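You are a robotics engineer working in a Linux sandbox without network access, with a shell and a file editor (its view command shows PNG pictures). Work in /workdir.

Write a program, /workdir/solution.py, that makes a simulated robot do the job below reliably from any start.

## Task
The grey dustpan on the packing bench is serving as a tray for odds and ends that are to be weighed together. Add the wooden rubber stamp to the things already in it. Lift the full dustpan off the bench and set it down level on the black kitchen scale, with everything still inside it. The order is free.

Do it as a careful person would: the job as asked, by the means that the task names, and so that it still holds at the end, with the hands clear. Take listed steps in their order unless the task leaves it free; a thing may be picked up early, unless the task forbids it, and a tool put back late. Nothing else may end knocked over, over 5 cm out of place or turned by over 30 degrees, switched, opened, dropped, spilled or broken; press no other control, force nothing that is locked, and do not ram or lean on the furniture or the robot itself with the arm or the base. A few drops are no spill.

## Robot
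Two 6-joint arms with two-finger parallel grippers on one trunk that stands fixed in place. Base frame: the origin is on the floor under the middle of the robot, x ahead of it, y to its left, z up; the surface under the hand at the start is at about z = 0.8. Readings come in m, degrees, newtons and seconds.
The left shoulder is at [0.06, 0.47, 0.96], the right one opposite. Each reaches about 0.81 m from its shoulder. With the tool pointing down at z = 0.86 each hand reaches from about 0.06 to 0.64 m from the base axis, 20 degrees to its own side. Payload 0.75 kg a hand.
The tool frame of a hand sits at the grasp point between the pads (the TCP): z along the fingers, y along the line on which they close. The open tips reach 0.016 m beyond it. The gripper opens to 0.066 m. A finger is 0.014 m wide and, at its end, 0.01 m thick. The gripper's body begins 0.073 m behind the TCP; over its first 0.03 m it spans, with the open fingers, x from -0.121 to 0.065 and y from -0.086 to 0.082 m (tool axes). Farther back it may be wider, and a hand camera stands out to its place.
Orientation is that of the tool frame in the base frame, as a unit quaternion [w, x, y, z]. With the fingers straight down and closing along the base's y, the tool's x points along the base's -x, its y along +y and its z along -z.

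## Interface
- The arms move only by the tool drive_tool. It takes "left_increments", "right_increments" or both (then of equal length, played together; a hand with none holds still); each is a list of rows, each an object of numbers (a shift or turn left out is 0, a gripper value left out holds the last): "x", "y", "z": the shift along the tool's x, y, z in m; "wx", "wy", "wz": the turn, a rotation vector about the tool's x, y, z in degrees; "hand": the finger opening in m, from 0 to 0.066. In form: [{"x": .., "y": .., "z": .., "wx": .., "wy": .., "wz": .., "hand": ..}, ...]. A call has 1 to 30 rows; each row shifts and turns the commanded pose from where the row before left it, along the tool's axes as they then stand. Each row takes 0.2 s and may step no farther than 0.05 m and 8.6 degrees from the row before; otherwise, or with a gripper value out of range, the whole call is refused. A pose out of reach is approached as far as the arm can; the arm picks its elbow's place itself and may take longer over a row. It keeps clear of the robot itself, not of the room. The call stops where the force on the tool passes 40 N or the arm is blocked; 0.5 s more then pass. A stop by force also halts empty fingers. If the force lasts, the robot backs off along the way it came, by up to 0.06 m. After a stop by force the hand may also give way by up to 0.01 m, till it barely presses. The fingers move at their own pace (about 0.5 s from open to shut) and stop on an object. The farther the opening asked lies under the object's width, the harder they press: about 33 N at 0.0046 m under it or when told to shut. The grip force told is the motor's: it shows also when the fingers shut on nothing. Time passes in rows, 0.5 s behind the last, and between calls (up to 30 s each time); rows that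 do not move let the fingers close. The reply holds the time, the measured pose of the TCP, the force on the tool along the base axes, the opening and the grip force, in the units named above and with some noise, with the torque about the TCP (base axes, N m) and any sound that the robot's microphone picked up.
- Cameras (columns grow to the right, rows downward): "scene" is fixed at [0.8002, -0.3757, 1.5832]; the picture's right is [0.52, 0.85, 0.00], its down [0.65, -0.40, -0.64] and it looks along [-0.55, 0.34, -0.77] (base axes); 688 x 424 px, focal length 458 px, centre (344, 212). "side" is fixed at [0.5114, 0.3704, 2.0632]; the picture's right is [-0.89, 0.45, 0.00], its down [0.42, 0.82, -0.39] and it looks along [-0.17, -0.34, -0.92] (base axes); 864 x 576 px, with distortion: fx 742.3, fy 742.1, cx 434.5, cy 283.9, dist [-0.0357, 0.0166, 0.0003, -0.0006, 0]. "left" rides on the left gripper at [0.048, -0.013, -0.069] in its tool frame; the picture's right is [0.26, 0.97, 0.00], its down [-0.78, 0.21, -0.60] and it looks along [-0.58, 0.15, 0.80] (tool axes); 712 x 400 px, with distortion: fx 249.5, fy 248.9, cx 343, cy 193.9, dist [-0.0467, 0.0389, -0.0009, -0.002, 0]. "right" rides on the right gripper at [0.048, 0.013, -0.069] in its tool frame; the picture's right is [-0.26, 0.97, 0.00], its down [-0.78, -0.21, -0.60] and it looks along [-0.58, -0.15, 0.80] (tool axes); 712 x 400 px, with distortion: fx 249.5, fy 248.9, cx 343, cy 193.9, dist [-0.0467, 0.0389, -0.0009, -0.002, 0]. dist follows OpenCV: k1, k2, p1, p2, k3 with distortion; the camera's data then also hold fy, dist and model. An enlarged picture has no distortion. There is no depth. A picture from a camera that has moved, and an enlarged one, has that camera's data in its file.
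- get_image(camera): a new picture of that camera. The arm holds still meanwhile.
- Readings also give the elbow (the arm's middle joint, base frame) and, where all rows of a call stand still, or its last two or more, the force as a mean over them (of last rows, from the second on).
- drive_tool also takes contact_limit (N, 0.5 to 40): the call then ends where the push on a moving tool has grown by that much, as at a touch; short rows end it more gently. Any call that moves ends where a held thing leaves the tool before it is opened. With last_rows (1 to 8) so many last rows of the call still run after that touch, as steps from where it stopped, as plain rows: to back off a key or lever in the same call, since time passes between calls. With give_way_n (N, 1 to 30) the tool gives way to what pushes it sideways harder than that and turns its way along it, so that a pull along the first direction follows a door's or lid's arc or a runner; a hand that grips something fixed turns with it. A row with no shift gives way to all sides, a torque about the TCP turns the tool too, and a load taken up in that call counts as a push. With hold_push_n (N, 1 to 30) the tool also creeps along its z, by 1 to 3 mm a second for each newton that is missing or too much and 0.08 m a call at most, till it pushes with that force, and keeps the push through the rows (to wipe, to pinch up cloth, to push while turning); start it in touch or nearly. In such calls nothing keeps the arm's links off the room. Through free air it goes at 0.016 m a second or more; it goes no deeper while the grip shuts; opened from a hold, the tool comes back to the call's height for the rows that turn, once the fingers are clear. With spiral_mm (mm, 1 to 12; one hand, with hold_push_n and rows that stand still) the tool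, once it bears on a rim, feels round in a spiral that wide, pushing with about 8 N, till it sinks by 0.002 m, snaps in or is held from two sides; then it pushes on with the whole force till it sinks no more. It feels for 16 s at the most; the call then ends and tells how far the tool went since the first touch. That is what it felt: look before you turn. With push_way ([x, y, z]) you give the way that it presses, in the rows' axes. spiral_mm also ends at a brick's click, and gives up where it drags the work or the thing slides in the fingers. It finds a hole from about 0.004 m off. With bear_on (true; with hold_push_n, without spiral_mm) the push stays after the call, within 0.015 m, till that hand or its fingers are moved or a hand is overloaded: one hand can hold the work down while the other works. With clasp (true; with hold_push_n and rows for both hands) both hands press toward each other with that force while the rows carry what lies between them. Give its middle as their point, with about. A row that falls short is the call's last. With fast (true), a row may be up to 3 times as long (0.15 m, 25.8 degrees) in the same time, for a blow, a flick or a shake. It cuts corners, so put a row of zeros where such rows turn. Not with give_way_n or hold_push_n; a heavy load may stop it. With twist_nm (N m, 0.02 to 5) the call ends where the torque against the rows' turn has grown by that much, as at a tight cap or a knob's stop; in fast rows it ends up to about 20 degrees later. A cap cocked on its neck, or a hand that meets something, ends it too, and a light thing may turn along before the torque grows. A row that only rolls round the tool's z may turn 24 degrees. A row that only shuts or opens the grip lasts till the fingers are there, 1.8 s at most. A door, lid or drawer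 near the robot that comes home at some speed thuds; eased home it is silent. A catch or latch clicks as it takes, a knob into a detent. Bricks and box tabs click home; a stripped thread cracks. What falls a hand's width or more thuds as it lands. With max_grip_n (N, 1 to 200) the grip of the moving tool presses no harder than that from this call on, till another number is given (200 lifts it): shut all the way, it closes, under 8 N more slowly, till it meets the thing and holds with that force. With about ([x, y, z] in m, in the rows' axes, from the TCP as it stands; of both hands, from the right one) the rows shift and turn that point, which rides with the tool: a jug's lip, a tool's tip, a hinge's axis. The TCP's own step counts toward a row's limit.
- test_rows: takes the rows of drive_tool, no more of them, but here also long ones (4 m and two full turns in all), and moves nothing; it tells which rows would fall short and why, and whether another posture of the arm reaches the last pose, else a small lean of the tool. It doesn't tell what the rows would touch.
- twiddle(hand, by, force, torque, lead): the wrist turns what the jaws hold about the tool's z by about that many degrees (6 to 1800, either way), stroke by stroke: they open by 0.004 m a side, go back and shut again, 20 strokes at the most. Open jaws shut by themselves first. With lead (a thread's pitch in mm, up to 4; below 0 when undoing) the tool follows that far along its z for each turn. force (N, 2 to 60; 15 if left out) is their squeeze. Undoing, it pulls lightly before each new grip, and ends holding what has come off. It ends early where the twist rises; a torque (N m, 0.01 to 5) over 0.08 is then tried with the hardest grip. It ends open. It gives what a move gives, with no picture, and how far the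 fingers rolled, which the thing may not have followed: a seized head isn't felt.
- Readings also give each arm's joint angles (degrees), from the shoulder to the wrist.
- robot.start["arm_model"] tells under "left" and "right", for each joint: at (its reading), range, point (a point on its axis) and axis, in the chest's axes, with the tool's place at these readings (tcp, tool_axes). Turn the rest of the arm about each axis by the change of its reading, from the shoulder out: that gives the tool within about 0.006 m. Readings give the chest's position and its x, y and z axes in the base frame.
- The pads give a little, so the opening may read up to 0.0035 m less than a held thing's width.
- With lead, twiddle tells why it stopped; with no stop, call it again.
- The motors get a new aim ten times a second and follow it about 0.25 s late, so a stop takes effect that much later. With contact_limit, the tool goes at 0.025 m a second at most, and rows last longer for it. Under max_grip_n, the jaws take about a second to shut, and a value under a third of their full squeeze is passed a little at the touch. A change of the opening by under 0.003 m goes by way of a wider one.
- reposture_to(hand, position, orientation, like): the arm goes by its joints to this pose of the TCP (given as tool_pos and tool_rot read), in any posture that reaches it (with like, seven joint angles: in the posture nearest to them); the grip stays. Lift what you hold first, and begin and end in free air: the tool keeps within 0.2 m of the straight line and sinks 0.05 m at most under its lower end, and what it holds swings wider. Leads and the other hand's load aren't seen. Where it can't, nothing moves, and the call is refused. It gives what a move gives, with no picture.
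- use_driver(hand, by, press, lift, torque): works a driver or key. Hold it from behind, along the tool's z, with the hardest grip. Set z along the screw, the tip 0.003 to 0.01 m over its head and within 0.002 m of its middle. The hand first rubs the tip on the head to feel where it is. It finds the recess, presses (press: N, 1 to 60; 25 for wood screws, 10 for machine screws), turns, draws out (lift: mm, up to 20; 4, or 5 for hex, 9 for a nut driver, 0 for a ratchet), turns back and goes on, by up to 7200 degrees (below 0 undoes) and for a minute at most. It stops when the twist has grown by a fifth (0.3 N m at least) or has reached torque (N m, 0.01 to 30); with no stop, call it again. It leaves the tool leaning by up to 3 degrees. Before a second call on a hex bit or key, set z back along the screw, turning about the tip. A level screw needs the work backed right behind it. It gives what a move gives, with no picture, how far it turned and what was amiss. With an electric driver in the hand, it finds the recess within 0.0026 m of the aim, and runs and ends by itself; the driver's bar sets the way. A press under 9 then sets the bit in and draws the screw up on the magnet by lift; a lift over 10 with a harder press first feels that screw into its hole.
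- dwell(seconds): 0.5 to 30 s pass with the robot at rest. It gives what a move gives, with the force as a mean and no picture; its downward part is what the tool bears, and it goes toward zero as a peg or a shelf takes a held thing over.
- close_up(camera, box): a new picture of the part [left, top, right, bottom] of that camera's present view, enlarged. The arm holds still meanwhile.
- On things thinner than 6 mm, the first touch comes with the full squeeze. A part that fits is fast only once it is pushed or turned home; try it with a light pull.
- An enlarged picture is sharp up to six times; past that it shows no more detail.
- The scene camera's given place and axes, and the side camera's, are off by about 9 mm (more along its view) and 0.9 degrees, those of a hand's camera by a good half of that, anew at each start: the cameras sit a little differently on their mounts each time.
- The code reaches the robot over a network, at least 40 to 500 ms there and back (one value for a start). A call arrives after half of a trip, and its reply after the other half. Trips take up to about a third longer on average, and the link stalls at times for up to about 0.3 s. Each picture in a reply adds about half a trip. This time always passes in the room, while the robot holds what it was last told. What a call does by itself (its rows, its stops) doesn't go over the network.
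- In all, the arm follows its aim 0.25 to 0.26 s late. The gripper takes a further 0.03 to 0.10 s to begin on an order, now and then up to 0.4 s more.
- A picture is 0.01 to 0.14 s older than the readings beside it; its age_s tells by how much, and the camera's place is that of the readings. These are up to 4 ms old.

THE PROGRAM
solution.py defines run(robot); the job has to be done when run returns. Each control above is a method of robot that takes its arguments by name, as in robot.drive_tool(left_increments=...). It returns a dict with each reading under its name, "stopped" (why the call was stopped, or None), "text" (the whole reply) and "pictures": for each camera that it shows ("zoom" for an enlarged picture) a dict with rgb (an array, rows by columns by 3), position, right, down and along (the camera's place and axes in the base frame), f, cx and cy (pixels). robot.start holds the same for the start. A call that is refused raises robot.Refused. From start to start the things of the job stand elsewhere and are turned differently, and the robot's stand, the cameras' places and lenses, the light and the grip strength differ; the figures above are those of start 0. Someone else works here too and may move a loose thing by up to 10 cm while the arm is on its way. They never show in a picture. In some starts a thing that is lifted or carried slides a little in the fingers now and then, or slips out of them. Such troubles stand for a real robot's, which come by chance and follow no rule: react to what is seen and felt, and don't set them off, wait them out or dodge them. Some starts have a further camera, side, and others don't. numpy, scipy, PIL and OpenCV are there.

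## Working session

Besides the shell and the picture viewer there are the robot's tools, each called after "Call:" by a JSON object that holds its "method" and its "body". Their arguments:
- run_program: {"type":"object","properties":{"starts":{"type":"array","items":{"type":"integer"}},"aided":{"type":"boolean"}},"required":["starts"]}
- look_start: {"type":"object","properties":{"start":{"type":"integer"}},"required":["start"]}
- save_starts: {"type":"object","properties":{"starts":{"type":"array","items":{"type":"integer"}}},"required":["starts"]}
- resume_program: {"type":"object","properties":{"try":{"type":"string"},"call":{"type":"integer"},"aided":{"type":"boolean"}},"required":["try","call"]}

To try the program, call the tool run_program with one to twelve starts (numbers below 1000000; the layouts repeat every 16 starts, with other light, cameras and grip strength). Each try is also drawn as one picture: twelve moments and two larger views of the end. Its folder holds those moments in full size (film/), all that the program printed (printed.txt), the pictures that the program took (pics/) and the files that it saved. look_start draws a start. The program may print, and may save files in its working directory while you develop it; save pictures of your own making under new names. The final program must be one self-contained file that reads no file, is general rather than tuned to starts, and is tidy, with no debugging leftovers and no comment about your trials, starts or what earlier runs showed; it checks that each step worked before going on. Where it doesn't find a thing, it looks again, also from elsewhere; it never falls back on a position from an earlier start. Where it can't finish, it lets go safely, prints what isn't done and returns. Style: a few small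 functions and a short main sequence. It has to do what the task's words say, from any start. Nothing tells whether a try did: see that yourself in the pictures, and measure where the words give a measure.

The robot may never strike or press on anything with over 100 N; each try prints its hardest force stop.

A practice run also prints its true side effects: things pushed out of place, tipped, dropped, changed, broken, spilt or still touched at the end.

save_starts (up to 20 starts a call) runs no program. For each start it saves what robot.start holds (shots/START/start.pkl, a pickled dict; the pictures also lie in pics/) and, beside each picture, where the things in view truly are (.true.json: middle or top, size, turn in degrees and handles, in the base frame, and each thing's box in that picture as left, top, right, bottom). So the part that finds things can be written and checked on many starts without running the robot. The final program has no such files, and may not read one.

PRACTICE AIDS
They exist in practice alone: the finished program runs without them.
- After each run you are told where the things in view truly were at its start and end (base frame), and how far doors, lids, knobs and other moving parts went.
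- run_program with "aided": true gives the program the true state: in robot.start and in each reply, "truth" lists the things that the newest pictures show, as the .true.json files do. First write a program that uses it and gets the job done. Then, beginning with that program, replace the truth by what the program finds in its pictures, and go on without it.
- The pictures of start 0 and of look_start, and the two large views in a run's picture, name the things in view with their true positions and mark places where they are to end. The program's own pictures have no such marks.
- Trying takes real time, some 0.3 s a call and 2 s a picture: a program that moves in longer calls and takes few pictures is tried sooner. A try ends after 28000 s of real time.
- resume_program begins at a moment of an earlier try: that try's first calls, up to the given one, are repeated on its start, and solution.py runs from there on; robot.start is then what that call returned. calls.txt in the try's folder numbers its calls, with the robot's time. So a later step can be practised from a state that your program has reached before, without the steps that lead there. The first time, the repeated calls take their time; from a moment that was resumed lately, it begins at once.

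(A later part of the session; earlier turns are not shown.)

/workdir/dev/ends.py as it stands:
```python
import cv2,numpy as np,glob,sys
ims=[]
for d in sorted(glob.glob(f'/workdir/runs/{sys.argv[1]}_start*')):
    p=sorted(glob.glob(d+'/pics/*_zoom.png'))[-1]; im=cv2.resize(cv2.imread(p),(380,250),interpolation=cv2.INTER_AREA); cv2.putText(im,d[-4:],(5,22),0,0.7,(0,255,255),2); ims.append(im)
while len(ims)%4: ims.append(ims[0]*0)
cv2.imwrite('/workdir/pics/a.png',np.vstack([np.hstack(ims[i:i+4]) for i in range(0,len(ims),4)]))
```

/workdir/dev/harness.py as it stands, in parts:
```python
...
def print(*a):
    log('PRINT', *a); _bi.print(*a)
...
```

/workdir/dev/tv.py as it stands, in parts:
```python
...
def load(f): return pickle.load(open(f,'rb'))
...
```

View /workdir/pics/a.png

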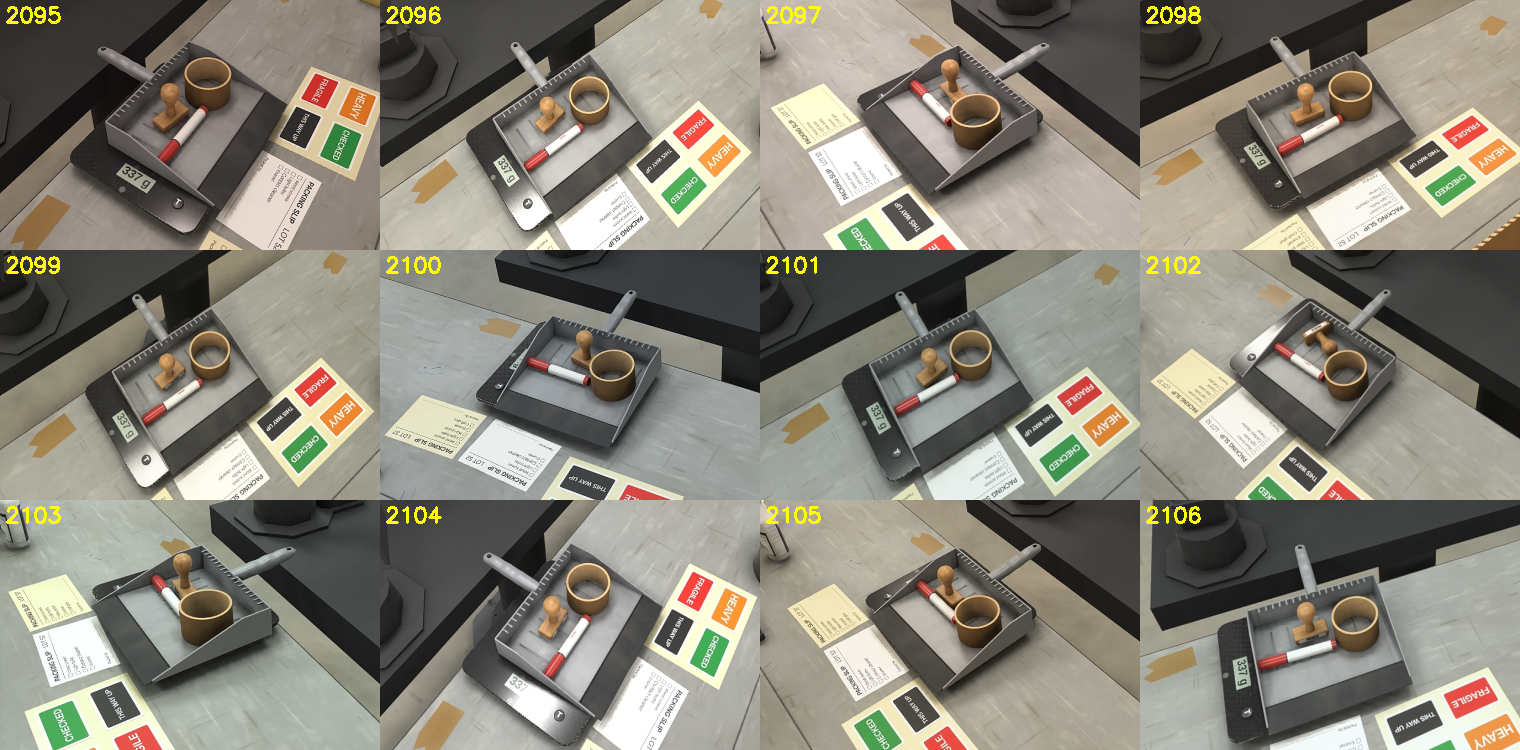

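View /workdir/runs/051_start2102/film.png

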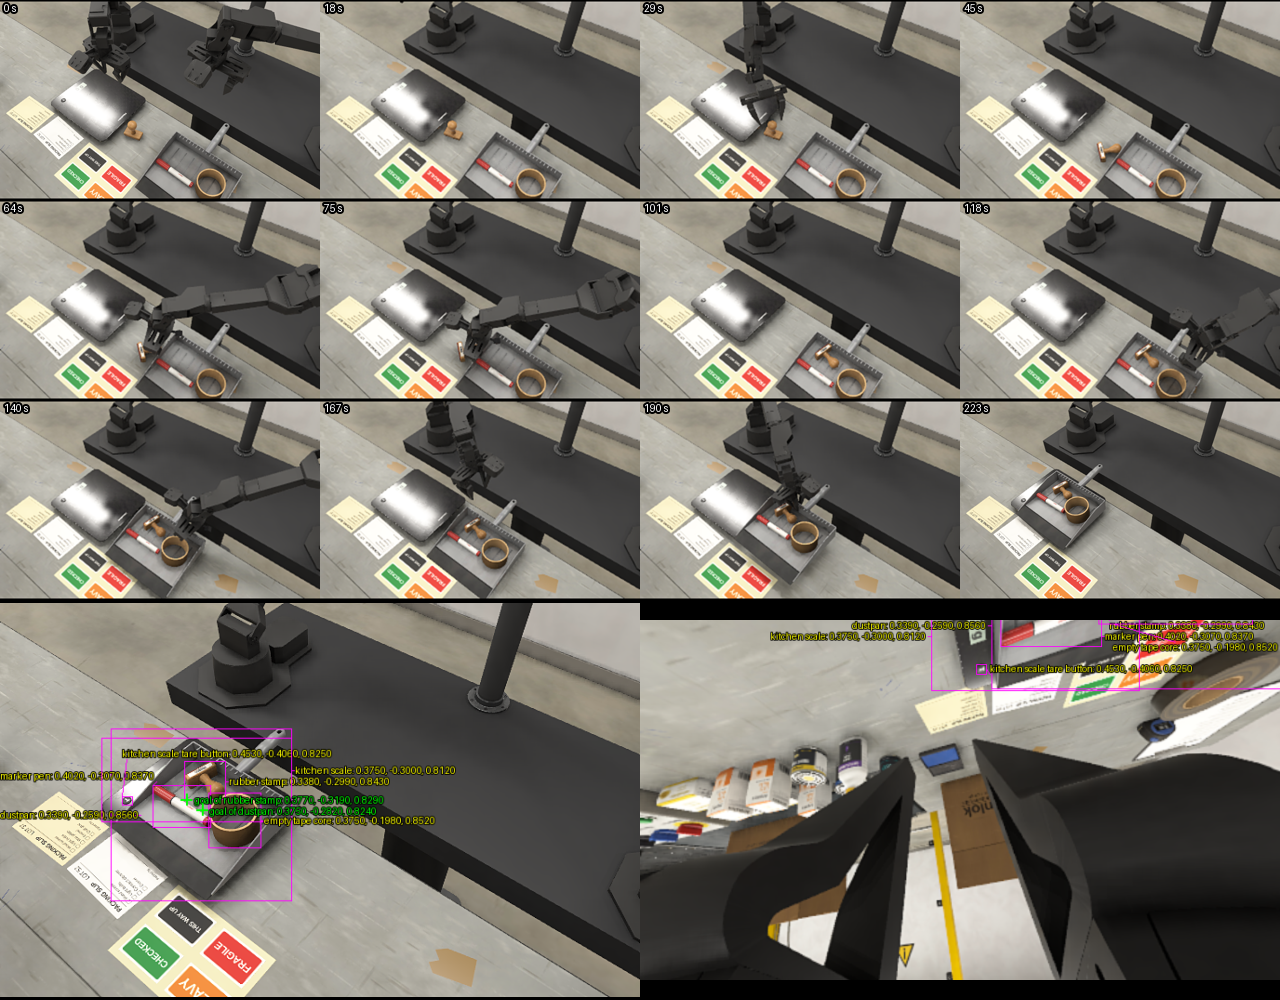

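Call:
{"method": "run_program", "body": {"starts": [2107,2108,2109,2110,2111,2112,2113,2114,2115,2116,2117,2118]}}

```text
start 2107: the program ran to its end; ended at 224 s after 130 calls; force stops 0; side effects: none; picture: runs/052_start2107/film.png
truly, at the start (base frame, m): rubber stamp middle [0.368, -0.072, 0.839], turned 9.0 degrees; dustpan top [0.4, 0.187, 0.805], turned 0.0 degrees; dustpan middle [0.362, 0.187, 0.832], turned 0.0 degrees; kitchen scale pan top [0.375, -0.232, 0.824], turned 0.0 degrees; kitchen scale middle [0.375, -0.25, 0.812], turned 0.0 degrees; this way up label middle [0.548, -0.103, 0.801], turned -90.0 degrees; kitchen scale tare button middle [0.453, -0.356, 0.825], slid to -0.0 (shut 0.0, open 0.002); empty tape core middle [0.4, 0.247, 0.828], turned -90.0 degrees; marker pen middle [0.425, 0.137, 0.813], turned -90.0 degrees; packing slip middle [0.56, -0.262, 0.8]; fragile label middle [0.548, 0.003, 0.801], turned -90.0 degrees; label backing sheet middle [0.585, -0.05, 0.8], turned -90.0 degrees; checked label middle [0.621, -0.103, 0.801], turned -90.0 degrees; heavy label middle [0.621, 0.003, 0.801], turned -90.0 degrees; packing slip middle [0.56, -0.425, 0.8]
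truly, at the end (base frame, m): rubber stamp middle [0.358, -0.259, 0.866], turned 83.0 degrees; dustpan top [0.381, -0.213, 0.829], turned 1.0 degrees; dustpan middle [0.343, -0.213, 0.856], turned 1.0 degrees; kitchen scale pan top [0.375, -0.232, 0.824], turned 0.0 degrees; kitchen scale tare button middle [0.453, -0.356, 0.825], slid to -0.0 (shut 0.0, open 0.002); marker pen middle [0.404, -0.264, 0.837], turned -89.0 degrees; kitchen scale middle [0.375, -0.25, 0.812], turned 0.0 degrees
truly, parts that move: kitchen scale tare button slides from 0 (shut) to 2 (open) mm: -0 at the start, -0 to -0 on the way, -0 at the end
Done: the dustpan is on the scale, with the stamp and its other things in it.

start 2108: the program ran to its end; ended at 322 s after 179 calls; force stops 0; side effects: none; picture: runs/052_start2108/film.png
truly, at the start (base frame, m): rubber stamp middle [0.481, -0.05, 0.839], turned -86.0 degrees; dustpan top [0.4, 0.137, 0.805], turned 0.0 degrees; dustpan middle [0.362, 0.137, 0.832], turned 0.0 degrees; kitchen scale pan top [0.375, -0.282, 0.824], turned 0.0 degrees; kitchen scale middle [0.375, -0.3, 0.812], turned 0.0 degrees; this way up label middle [0.548, -0.153, 0.801], turned -90.0 degrees; kitchen scale tare button middle [0.453, -0.406, 0.825], slid to -0.0 (shut 0.0, open 0.002); packing slip middle [0.56, -0.312, 0.8]; marker pen middle [0.425, 0.087, 0.813], turned -90.0 degrees; empty tape core middle [0.4, 0.197, 0.828], turned -90.0 degrees; label backing sheet middle [0.585, -0.1, 0.8], turned -90.0 degrees; checked label middle [0.621, -0.153, 0.801], turned -90.0 degrees; fragile label middle [0.548, -0.047, 0.801], turned -90.0 degrees; heavy label middle [0.621, -0.047, 0.801], turned -90.0 degrees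; packing slip middle [0.56, -0.475, 0.8]
truly, at the end (base frame, m): rubber stamp middle [0.328, -0.314, 0.843], turned -60.0 degrees; dustpan top [0.372, -0.262, 0.829], turned 0.0 degrees; dustpan middle [0.334, -0.262, 0.856], turned 0.0 degrees; kitchen scale pan top [0.375, -0.282, 0.824], turned 0.0 degrees; marker pen middle [0.395, -0.314, 0.837], turned -92.0 degrees; kitchen scale tare button middle [0.453, -0.406, 0.825], slid to -0.0 (shut 0.0, open 0.002); kitchen scale middle [0.375, -0.3, 0.812], turned 0.0 degrees; empty tape core middle [0.37, -0.202, 0.852], turned -91.0 degrees
truly, parts that move: kitchen scale tare button slides from 0 (shut) to 2 (open) mm: -0 at the start, -0 to -0 on the way, -0 at the end; top desk pedestal drawer slides from 0 (shut) to 455 (open) mm: 0 at the start, 0 to 0 on the way, 0 at the end
Looking again, since the dustpan slipped out of the fingers.
Looking again, since the dustpan slipped out of the fingers.
Done: the dustpan is on the scale, with the stamp and its other things in it.

start 2109: the program ran to its end; ended at 229 s after 157 calls; force stops 0; side effects: none; picture: runs/052_start2109/film.png
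truly, at the start (base frame, m): rubber stamp middle [0.468, -0.076, 0.839], turned 114.0 degrees; dustpan top [0.4, 0.137, 0.805], turned 0.0 degrees; dustpan middle [0.362, 0.137, 0.832], turned 0.0 degrees; kitchen scale pan top [0.375, -0.282, 0.824], turned 0.0 degrees; marker pen middle [0.425, 0.087, 0.813], turned -90.0 degrees; empty tape core middle [0.4, 0.197, 0.828], turned -90.0 degrees; kitchen scale middle [0.375, -0.3, 0.812], turned 0.0 degrees; this way up label middle [0.548, -0.153, 0.801], turned -90.0 degrees; kitchen scale tare button middle [0.453, -0.406, 0.825], slid to -0.0 (shut 0.0, open 0.002); fragile label middle [0.548, -0.047, 0.801], turned -90.0 degrees; packing slip middle [0.56, -0.312, 0.8]; label backing sheet middle [0.585, -0.1, 0.8], turned -90.0 degrees; checked label middle [0.621, -0.153, 0.801], turned -90.0 degrees; heavy label middle [0.621, -0.047, 0.801], turned -90.0 degrees
truly, at the end (base frame, m): rubber stamp middle [0.358, -0.291, 0.867], turned 81.0 degrees; dustpan top [0.373, -0.258, 0.829], turned 0.0 degrees; dustpan middle [0.336, -0.258, 0.856], turned 0.0 degrees; kitchen scale pan top [0.375, -0.282, 0.824], turned 0.0 degrees; marker pen middle [0.393, -0.307, 0.836], turned -89.0 degrees; kitchen scale tare button middle [0.453, -0.406, 0.825], slid to -0.0 (shut 0.0, open 0.002); kitchen scale middle [0.375, -0.3, 0.812], turned 0.0 degrees; empty tape core middle [0.373, -0.198, 0.852], turned -89.0 degrees
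truly, parts that move: kitchen scale tare button slides from 0 (shut) to 2 (open) mm: -0 at the start, -0 to -0 on the way, -0 at the end; top desk pedestal drawer slides from 0 (shut) to 455 (open) mm: 0 at the start, 0 to 0 on the way, 0 at the end
Looking again, since the dustpan slid in the fingers.
Done: the dustpan is on the scale, with the stamp and its other things in it.

start 2110: the program ran to its end; ended at 222 s after 131 calls; force stops 0; side effects: none; picture: runs/052_start2110/film.png
truly, at the start (base frame, m): rubber stamp middle [0.427, -0.045, 0.839], turned -162.0 degrees; dustpan top [0.4, 0.137, 0.805], turned 0.0 degrees; dustpan middle [0.362, 0.137, 0.832], turned 0.0 degrees; kitchen scale pan top [0.375, -0.282, 0.824], turned 0.0 degrees; empty tape core middle [0.4, 0.198, 0.828], turned -90.0 degrees; marker pen middle [0.425, 0.087, 0.813], turned -90.0 degrees; kitchen scale middle [0.375, -0.3, 0.812], turned 0.0 degrees; this way up label middle [0.548, -0.153, 0.801], turned -90.0 degrees; fragile label middle [0.548, -0.047, 0.801], turned -90.0 degrees; label backing sheet middle [0.585, -0.1, 0.8], turned -90.0 degrees; kitchen scale tare button middle [0.453, -0.406, 0.825], slid to -0.0 (shut 0.0, open 0.002); checked label middle [0.621, -0.153, 0.801], turned -90.0 degrees; packing slip middle [0.56, -0.312, 0.8]; heavy label middle [0.621, -0.047, 0.801], turned -90.0 degrees; sponge middle [0.57, 0.34, 0.816]; spare tape roll middle [0.705, 0.11, 0.824], turned -90.0 degrees
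truly, at the end (base frame, m): rubber stamp middle [0.358, -0.295, 0.867], turned -88.0 degrees; dustpan top [0.377, -0.259, 0.829], turned 0.0 degrees; dustpan middle [0.339, -0.259, 0.856], turned 0.0 degrees; kitchen scale pan top [0.375, -0.282, 0.824], turned 0.0 degrees; marker pen middle [0.392, -0.309, 0.836], turned -90.0 degrees; kitchen scale tare button middle [0.453, -0.406, 0.825], slid to -0.0 (shut 0.0, open 0.002); kitchen scale middle [0.375, -0.3, 0.812], turned 0.0 degrees; empty tape core middle [0.376, -0.199, 0.852], turned -90.0 degrees
truly, parts that move: kitchen scale tare button slides from 0 (shut) to 2 (open) mm: -0 at the start, -0 to -0 on the way, -0 at the end
Done: the dustpan is on the scale, with the stamp and its other things in it.

start 2111: the program ran to its end; ended at 217 s after 157 calls; force stops 0; side effects: none; picture: runs/052_start2111/film.png
truly, at the start (base frame, m): rubber stamp middle [0.428, -0.045, 0.839], turned -38.0 degrees; dustpan top [0.4, 0.187, 0.805], turned 0.0 degrees; dustpan middle [0.362, 0.187, 0.832], turned 0.0 degrees; kitchen scale pan top [0.375, -0.232, 0.824], turned 0.0 degrees; kitchen scale middle [0.375, -0.25, 0.812], turned 0.0 degrees; empty tape core middle [0.4, 0.247, 0.828], turned -90.0 degrees; marker pen middle [0.425, 0.137, 0.813], turned -90.0 degrees; this way up label middle [0.548, -0.103, 0.801], turned -90.0 degrees; kitchen scale tare button middle [0.453, -0.356, 0.825], slid to -0.0 (shut 0.0, open 0.002); fragile label middle [0.548, 0.003, 0.801], turned -90.0 degrees; packing slip middle [0.56, -0.262, 0.8]; label backing sheet middle [0.585, -0.05, 0.8], turned -90.0 degrees; checked label middle [0.621, -0.103, 0.801], turned -90.0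 degrees; heavy label middle [0.621, 0.003, 0.801], turned -90.0 degrees; sponge middle [0.57, 0.39, 0.816]; packing slip middle [0.56, -0.425, 0.8]
truly, at the end (base frame, m): rubber stamp middle [0.349, -0.243, 0.866], turned -88.0 degrees; dustpan top [0.377, -0.205, 0.829], turned 0.0 degrees; dustpan middle [0.339, -0.205, 0.856], turned 0.0 degrees; kitchen scale pan top [0.375, -0.232, 0.824], turned 0.0 degrees; kitchen scale tare button middle [0.453, -0.356, 0.825], slid to -0.0 (shut 0.0, open 0.002); marker pen middle [0.398, -0.248, 0.836], turned -87.0 degrees; kitchen scale middle [0.375, -0.25, 0.812], turned 0.0 degrees
truly, parts that move: kitchen scale tare button slides from 0 (shut) to 2 (open) mm: -0 at the start, -0 to -0 on the way, -0 at the end
Looking again, since the right arm was stopped: stopped in row 1 (right hand): the held thing left the tool; the commanded pose is now the measured one.
Done: the dustpan is on the scale, with the stamp and its other things in it.

start 2112: the program ran to its end; ended at 192 s after 127 calls; force stops 0; side effects: none; picture: runs/052_start2112/film.png
truly, at the start (base frame, m): rubber stamp middle [0.363, -0.114, 0.839], turned -146.0 degrees; dustpan top [0.4, 0.137, 0.805], turned 0.0 degrees; dustpan middle [0.362, 0.137, 0.832], turned 0.0 degrees; kitchen scale pan top [0.375, -0.282, 0.824], turned 0.0 degrees; marker pen middle [0.425, 0.087, 0.813], turned -90.0 degrees; empty tape core middle [0.4, 0.197, 0.828], turned -90.0 degrees; kitchen scale middle [0.375, -0.3, 0.812], turned 0.0 degrees; fragile label middle [0.548, -0.047, 0.801], turned -90.0 degrees; label backing sheet middle [0.585, -0.1, 0.8], turned -90.0 degrees; kitchen scale tare button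 middle [0.453, -0.406, 0.825], slid to -0.0 (shut 0.0, open 0.002); heavy label middle [0.621, -0.047, 0.801], turned -90.0 degrees; this way up label middle [0.548, -0.153, 0.801], turned -90.0 degrees; packing slip middle [0.56, -0.312, 0.8]; sponge middle [0.57, 0.34, 0.816]; spare tape roll middle [0.705, 0.11, 0.824], turned -90.0 degrees; checked label middle [0.621, -0.153, 0.801], turned -90.0 degrees
truly, at the end (base frame, m): rubber stamp middle [0.364, -0.296, 0.867], turned -85.0 degrees; dustpan top [0.371, -0.26, 0.829], turned 0.0 degrees; dustpan middle [0.333, -0.26, 0.856], turned 0.0 degrees; kitchen scale pan top [0.375, -0.282, 0.824], turned 0.0 degrees; marker pen middle [0.396, -0.306, 0.836], turned -88.0 degrees; kitchen scale tare button middle [0.453, -0.406, 0.825], slid to -0.0 (shut 0.0, open 0.002); kitchen scale middle [0.375, -0.3, 0.812], turned 0.0 degrees; empty tape core middle [0.37, -0.199, 0.852], turned -90.0 degrees
truly, parts that move: kitchen scale tare button slides from 0 (shut) to 2 (open) mm: -0 at the start, -0 to -0 on the way, -0 at the end
Done: the dustpan is on the scale, with the stamp and its other things in it.

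start 2113: the program ran to its end; ended at 231 s after 130 calls; force stops 0; side effects: none; picture: runs/052_start2113/film.png
truly, at the start (base frame, m): rubber stamp middle [0.459, -0.114, 0.839], turned 12.0 degrees; dustpan top [0.4, 0.137, 0.805], turned 0.0 degrees; dustpan middle [0.362, 0.137, 0.832], turned 0.0 degrees; kitchen scale pan top [0.375, -0.282, 0.824], turned 0.0 degrees; kitchen scale middle [0.375, -0.3, 0.812], turned 0.0 degrees; this way up label middle [0.548, -0.153, 0.801], turned -90.0 degrees; marker pen middle [0.425, 0.087, 0.813], turned -90.0 degrees; empty tape core middle [0.4, 0.197, 0.828], turned -90.0 degrees; kitchen scale tare button middle [0.453, -0.406, 0.825], slid to -0.0 (shut 0.0, open 0.002); packing slip middle [0.56, -0.312, 0.8]; fragile label middle [0.548, -0.047, 0.801], turned -90.0 degrees; label backing sheet middle [0.585, -0.1, 0.8], turned -90.0 degrees; checked label middle [0.621, -0.153, 0.801], turned -90.0 degrees; heavy label middle [0.621, -0.047, 0.801], turned -90.0 degrees; packing slip middle [0.56, -0.475, 0.8]
truly, at the end (base frame, m): rubber stamp middle [0.356, -0.295, 0.867], turned 87.0 degrees; dustpan top [0.38, -0.258, 0.829], turned 0.0 degrees; dustpan middle [0.342, -0.258, 0.856], turned 0.0 degrees; kitchen scale pan top [0.375, -0.282, 0.824], turned 0.0 degrees; marker pen middle [0.404, -0.308, 0.837], turned -91.0 degrees; kitchen scale tare button middle [0.453, -0.406, 0.825], slid to -0.0 (shut 0.0, open 0.002); kitchen scale middle [0.375, -0.3, 0.812], turned 0.0 degrees; empty tape core middle [0.379, -0.198, 0.852], turned -90.0 degrees
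truly, parts that move: kitchen scale tare button slides from 0 (shut) to 2 (open) mm: -0 at the start, -0 to -0 on the way, -0 at the end; top desk pedestal drawer slides from 0 (shut) to 455 (open) mm: 0 at the start, 0 to 0 on the way, 0 at the end
Done: the dustpan is on the scale, with the stamp and its other things in it.

start 2114: the program ran to its end; ended at 167 s after 99 calls; force stops 0; side effects: none; picture: runs/052_start2114/film.png
truly, at the start (base frame, m): rubber stamp middle [0.421, -0.145, 0.839], turned -156.0 degrees; dustpan top [0.45, 0.087, 0.805], turned 0.0 degrees; dustpan middle [0.412, 0.087, 0.832], turned 0.0 degrees; kitchen scale pan top [0.425, -0.332, 0.824], turned 0.0 degrees; kitchen scale middle [0.425, -0.35, 0.812], turned 0.0 degrees; kitchen scale tare button middle [0.503, -0.456, 0.825], slid to -0.0 (shut 0.0, open 0.002); empty tape core middle [0.45, 0.148, 0.828], turned -90.0 degrees; packing slip middle [0.61, -0.362, 0.8]; marker pen middle [0.475, 0.037, 0.813], turned -90.0 degrees; this way up label middle [0.598, -0.203, 0.801], turned -90.0 degrees; label backing sheet middle [0.635, -0.15, 0.8], turned -90.0 degrees; checked label middle [0.671, -0.203, 0.801], turned -90.0 degrees; fragile label middle [0.598, -0.097, 0.801], turned -90.0 degrees; packing slip middle [0.61, -0.525, 0.8]; heavy label middle [0.671, -0.097, 0.801], turned -90.0 degrees
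truly, at the end (base frame, m): rubber stamp middle [0.405, -0.345, 0.867], turned -96.0 degrees; dustpan top [0.417, -0.313, 0.829], turned 1.0 degrees; dustpan middle [0.379, -0.313, 0.856], turned 1.0 degrees; kitchen scale pan top [0.425, -0.332, 0.824], turned 0.0 degrees; marker pen middle [0.442, -0.362, 0.837], turned -89.0 degrees; kitchen scale middle [0.425, -0.35, 0.812], turned 0.0 degrees; empty tape core middle [0.415, -0.252, 0.852], turned -89.0 degrees; kitchen scale tare button middle [0.503, -0.456, 0.825], slid to -0.0 (shut 0.0, open 0.002)
truly, parts that move: kitchen scale tare button slides from 0 (shut) to 2 (open) mm: -0 at the start, -0 to -0 on the way, -0 at the end; top desk pedestal drawer slides from 0 (shut) to 455 (open) mm: 0 at the start, 0 to 0 on the way, 0 at the end
Done: the dustpan is on the scale, with the stamp and its other things in it.

start 2115: the program ran to its end; ended at 288 s after 189 calls; force stops 0; side effects: none; picture: runs/052_start2115/film.png
truly, at the start (base frame, m): rubber stamp middle [0.468, -0.102, 0.839], turned 81.0 degrees; dustpan top [0.45, 0.137, 0.805], turned 0.0 degrees; dustpan middle [0.412, 0.137, 0.832], turned 0.0 degrees; kitchen scale pan top [0.425, -0.282, 0.824], turned 0.0 degrees; empty tape core middle [0.45, 0.198, 0.828], turned -90.0 degrees; marker pen middle [0.475, 0.087, 0.813], turned -90.0 degrees; kitchen scale middle [0.425, -0.3, 0.812], turned 0.0 degrees; fragile label middle [0.598, -0.047, 0.801], turned -90.0 degrees; kitchen scale tare button middle [0.503, -0.406, 0.825], slid to -0.0 (shut 0.0, open 0.002); label backing sheet middle [0.635, -0.1, 0.8], turned -90.0 degrees; this way up label middle [0.598, -0.153, 0.801], turned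 -90.0 degrees; heavy label middle [0.671, -0.047, 0.801], turned -90.0 degrees; sponge middle [0.62, 0.34, 0.816]; packing slip middle [0.61, -0.312, 0.8]
truly, at the end (base frame, m): rubber stamp middle [0.423, -0.298, 0.867], turned 94.0 degrees; dustpan top [0.428, -0.256, 0.829], turned 1.0 degrees; dustpan middle [0.39, -0.257, 0.856], turned 1.0 degrees; kitchen scale pan top [0.425, -0.282, 0.824], turned 0.0 degrees; marker pen middle [0.448, -0.308, 0.836], turned -88.0 degrees; kitchen scale middle [0.425, -0.3, 0.812], turned 0.0 degrees; kitchen scale tare button middle [0.503, -0.406, 0.825], slid to -0.0 (shut 0.0, open 0.002); empty tape core middle [0.425, -0.199, 0.852], turned -88.0 degrees
truly, parts that move: kitchen scale tare button slides from 0 (shut) to 2 (open) mm: -0 at the start, -0 to -0 on the way, -0 at the end; top desk pedestal drawer slides from 0 (shut) to 455 (open) mm: 0 at the start, 0 to 0 on the way, 0 at the end
Looking again, since the dustpan slid in the fingers.
Looking again, since the dustpan slid in the fingers.
Done: the dustpan is on the scale, with the stamp and its other things in it.

start 2116: the program ran to its end; ended at 184 s after 133 calls; force stops 0; side effects: none; picture: runs/052_start2116/film.png
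truly, at the start (base frame, m): rubber stamp middle [0.442, 0.011, 0.839], turned -22.0 degrees; dustpan top [0.45, 0.187, 0.805], turned 0.0 degrees; dustpan middle [0.412, 0.187, 0.832], turned 0.0 degrees; kitchen scale pan top [0.425, -0.232, 0.824], turned 0.0 degrees; marker pen middle [0.475, 0.137, 0.813], turned -90.0 degrees; empty tape core middle [0.45, 0.247, 0.828], turned -90.0 degrees; kitchen scale middle [0.425, -0.25, 0.812], turned 0.0 degrees; kitchen scale tare button middle [0.503, -0.356, 0.825], slid to -0.0 (shut 0.0, open 0.002); fragile label middle [0.598, 0.003, 0.801], turned -90.0 degrees; this way up label middle [0.598, -0.103, 0.801], turned -90.0 degrees; packing slip middle [0.61, -0.262, 0.8]; label backing sheet middle [0.635, -0.05, 0.8], turned -90.0 degrees; heavy label middle [0.671, 0.003, 0.801], turned -90.0 degrees; checked label middle [0.671, -0.103, 0.801], turned -90.0 degrees; sponge middle [0.62, 0.39, 0.816]
truly, at the end (base frame, m): rubber stamp middle [0.395, -0.233, 0.866], turned -100.0 degrees; dustpan top [0.421, -0.207, 0.829], turned -1.0 degrees; dustpan middle [0.383, -0.206, 0.856], turned -1.0 degrees; kitchen scale pan top [0.425, -0.232, 0.824], turned 0.0 degrees; marker pen middle [0.445, -0.258, 0.837], turned -91.0 degrees; kitchen scale tare button middle [0.503, -0.356, 0.825], slid to -0.0 (shut 0.0, open 0.002); kitchen scale middle [0.425, -0.25, 0.812], turned 0.0 degrees
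truly, parts that move: kitchen scale tare button slides from 0 (shut) to 2 (open) mm: -0 at the start, -0 to -0 on the way, -0 at the end; top desk pedestal drawer slides from 0 (shut) to 455 (open) mm: 0 at the start, 0 to 0 on the way, 0 at the end
Done: the dustpan is on the scale, with the stamp and its other things in it.

start 2117: the program ran to its end; ended at 201 s after 131 calls; force stops 0; side effects: none; picture: runs/052_start2117/film.png
truly, at the start (base frame, m): rubber stamp middle [0.454, 0.021, 0.839], turned -12.0 degrees; dustpan top [0.45, 0.187, 0.805], turned 0.0 degrees; dustpan middle [0.412, 0.187, 0.832], turned 0.0 degrees; kitchen scale pan top [0.425, -0.232, 0.824], turned 0.0 degrees; empty tape core middle [0.45, 0.247, 0.828], turned -90.0 degrees; marker pen middle [0.475, 0.137, 0.813], turned -90.0 degrees; kitchen scale middle [0.425, -0.25, 0.812], turned 0.0 degrees; sponge middle [0.62, 0.39, 0.816]; fragile label middle [0.598, 0.003, 0.801], turned -90.0 degrees; this way up label middle [0.598, -0.103, 0.801], turned -90.0 degrees; kitchen scale tare button middle [0.503, -0.356, 0.825], slid to -0.0 (shut 0.0, open 0.002); heavy label middle [0.671, 0.003, 0.801], turned -90.0 degrees
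truly, at the end (base frame, m): rubber stamp middle [0.401, -0.238, 0.866], turned -86.0 degrees; dustpan top [0.427, -0.207, 0.829], turned -1.0 degrees; dustpan middle [0.389, -0.207, 0.856], turned -1.0 degrees; kitchen scale pan top [0.425, -0.232, 0.824], turned 0.0 degrees; marker pen middle [0.443, -0.257, 0.836], turned -91.0 degrees; kitchen scale tare button middle [0.503, -0.356, 0.825], slid to -0.0 (shut 0.0, open 0.002); kitchen scale middle [0.425, -0.25, 0.812], turned 0.0 degrees
truly, parts that move: kitchen scale tare button slides from 0 (shut) to 2 (open) mm: -0 at the start, -0 to -0 on the way, -0 at the end; top desk pedestal drawer slides from 0 (shut) to 455 (open) mm: 0 at the start, 0 to 0 on the way, 0 at the end
Done: the dustpan is on the scale, with the stamp and its other things in it.

start 2118: the program ran to its end; ended at 201 s after 136 calls; force stops 0; side effects: none; picture: runs/052_start2118/film.png
truly, at the start (base frame, m): rubber stamp middle [0.396, -0.109, 0.839], turned -75.0 degrees; dustpan top [0.4, 0.137, 0.805], turned 0.0 degrees; dustpan middle [0.362, 0.137, 0.832], turned 0.0 degrees; kitchen scale pan top [0.375, -0.282, 0.824], turned 0.0 degrees; marker pen middle [0.425, 0.087, 0.813], turned -90.0 degrees; empty tape core middle [0.4, 0.198, 0.828], turned -90.0 degrees; kitchen scale middle [0.375, -0.3, 0.812], turned 0.0 degrees; this way up label middle [0.548, -0.153, 0.801], turned -90.0 degrees; kitchen scale tare button middle [0.453, -0.406, 0.825], slid to -0.0 (shut 0.0, open 0.002); packing slip middle [0.56, -0.312, 0.8]; fragile label middle [0.548, -0.047, 0.801], turned -90.0 degrees; label backing sheet middle [0.585, -0.1, 0.8], turned -90.0 degrees; checked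 label middle [0.621, -0.153, 0.801], turned -90.0 degrees; heavy label middle [0.621, -0.047, 0.801], turned -90.0 degrees; sponge middle [0.57, 0.34, 0.816]; spare tape roll middle [0.705, 0.11, 0.824], turned -90.0 degrees
truly, at the end (base frame, m): rubber stamp middle [0.359, -0.3, 0.867], turned -91.0 degrees; dustpan top [0.373, -0.257, 0.829], turned -1.0 degrees; dustpan middle [0.335, -0.256, 0.856], turned -1.0 degrees; kitchen scale pan top [0.375, -0.282, 0.824], turned 0.0 degrees; marker pen middle [0.388, -0.308, 0.836], turned -91.0 degrees; kitchen scale tare button middle [0.453, -0.406, 0.825], slid to -0.0 (shut 0.0, open 0.002); kitchen scale middle [0.375, -0.3, 0.812], turned 0.0 degrees; empty tape core middle [0.374, -0.197, 0.852], turned -91.0 degrees
truly, parts that move: kitchen scale tare button slides from 0 (shut) to 2 (open) mm: -0 at the start, -0 to -0 on the way, -0 at the end
Done: the dustpan is on the scale, with the stamp and its other things in it.
```

```bash
cd /workdir; python3 dev/ends.py 052; cmp solution.py solution_clean_v8.py && echo same; grep -nE "open\(|truth|pickle|import |print\(|#" solution.py | grep -v "# -----"; cat runs/05[12]_*/printed.txt | sort | uniq -c | cut -c1-150
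```

```text
same
7:import itertools
9:import cv2
10:import numpy as np
11:from numpy.linalg import inv, norm
12:from scipy import ndimage
13:from scipy.spatial import ConvexHull
14:from scipy.spatial.transform import Rotation
404:BLOCKED = 15  # newtons; more than the joints' friction makes up
536:GLIMPSED = 0.15  # the match of a stamp between the fingers
808:WEIGHING_PLACE = shift(0, 0.042, SCALE_TOP)  # off the middle, so that the pan doesn't rest on the tare button
811:PAN_STRIDE = 0.045  # from one look to the next, so that a pan that has slid is not dragged far
1034:            print(f'Looking again, since {setback}.')
1035:    print(f'Not done: {undone}.' if undone else 'Done: the dustpan is on the scale, with the stamp and its other things in it.')
     24 Done: the dustpan is on the scale, with the stamp and its other things in it.
      6 Looking again, since the dustpan slid in the fingers.
      2 Looking again, since the dustpan slipped out of the fingers.
      3 Looking again, since the right arm was stopped: stopped in row 1 (right hand): the held thing left the tool; the commanded pose is now the mea
      1 Looking again, since the right arm was stopped: stopped in row 7 (right hand): the held thing left the tool; the commanded pose is now the mea
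```

View /workdir/pics/a.png

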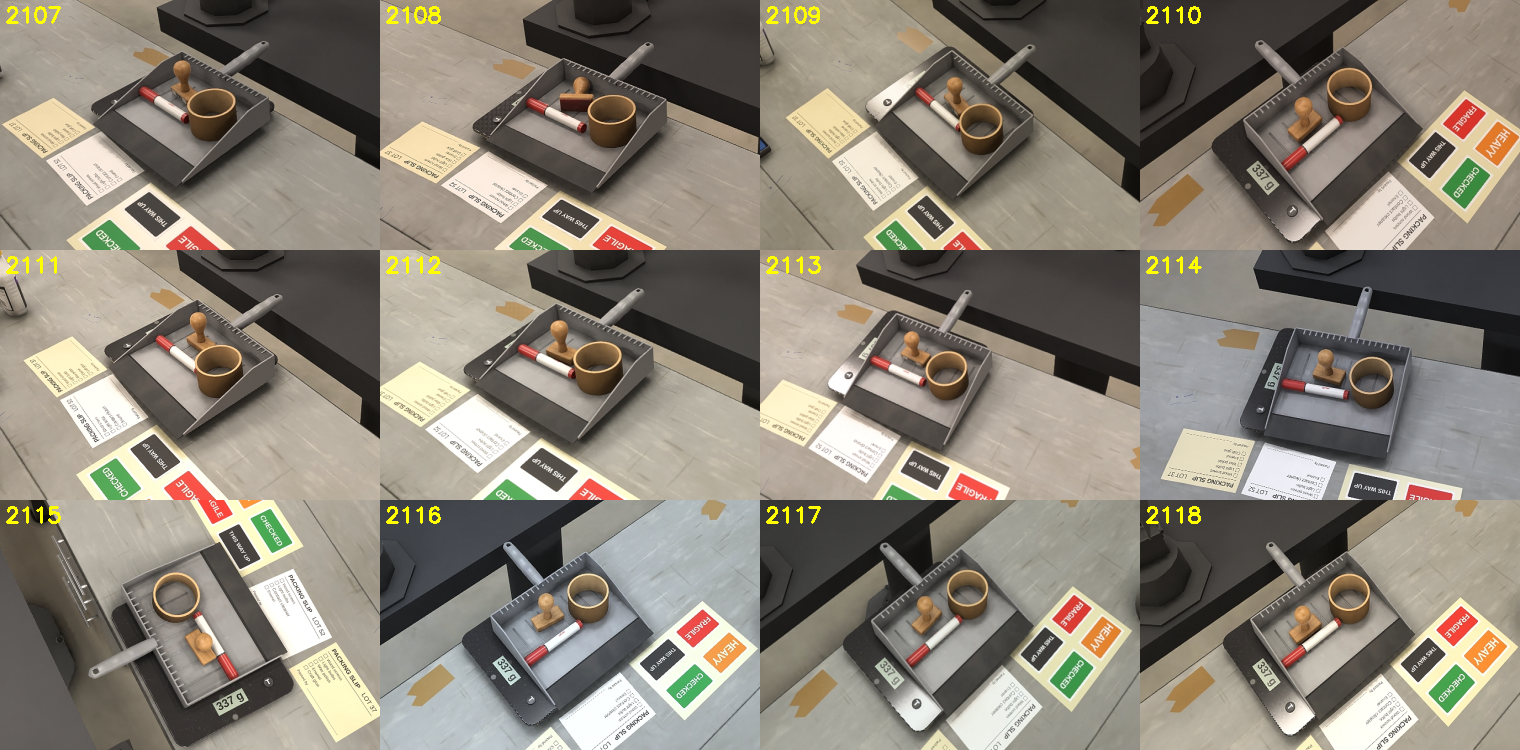

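```bash
cd /workdir; python3 - <<'E'
import glob,json,os
for r in ('051_start2101','051_start2102','051_start2106','052_start2108','052_start2111'):
    P=[(os.path.basename(f)[:-5],json.load(open(f))['position']) for f in sorted(glob.glob(f'runs/{r}/pics/*.json')) if ('left' in f or 'right' in f) and '000_' not in f]
    print(r,[(n,[round(v,2) for v in p]) for n,p in P[3::4]])
E
grep -l "Looking again" runs/05[12]_*/printed.txt | wc -l; grep -l "Looking again" runs/05[12]_*/printed.txt | xargs -n1 dirname | xargs -n1 basename | paste -sd' '
```

```text
051_start2101 [('026_left', [0.39, 0.06, 0.94]), ('068_left', [0.35, 0.31, 0.96]), ('115_right', [0.33, -0.09, 0.95]), ('146_right', [0.33, -0.09, 0.95])]
051_start2102 [('025_right', [0.34, -0.18, 0.9]), ('060_left', [0.37, 0.04, 0.9]), ('103_left', [0.3, 0.26, 0.96]), ('149_right', [0.28, -0.13, 0.95])]
051_start2106 [('026_right', [0.48, -0.23, 0.92]), ('066_right', [0.3, -0.05, 0.94]), ('107_right', [0.28, -0.12, 0.95])]
052_start2108 [('026_right', [0.4, -0.1, 0.9]), ('067_left', [0.31, 0.26, 0.96]), ('097_left', [0.3, 0.27, 0.96]), ('142_right', [0.29, -0.13, 0.96]), ('175_right', [0.27, -0.13, 0.95])]
052_start2111 [('026_left', [0.37, 0.03, 0.92]), ('065_left', [0.3, 0.31, 0.95]), ('114_right', [0.27, -0.07, 0.95]), ('151_right', [0.25, -0.12, 0.98])]
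8
051_start2100 051_start2101 051_start2102 051_start2106 052_start2108 052_start2109 052_start2111 052_start2115
```

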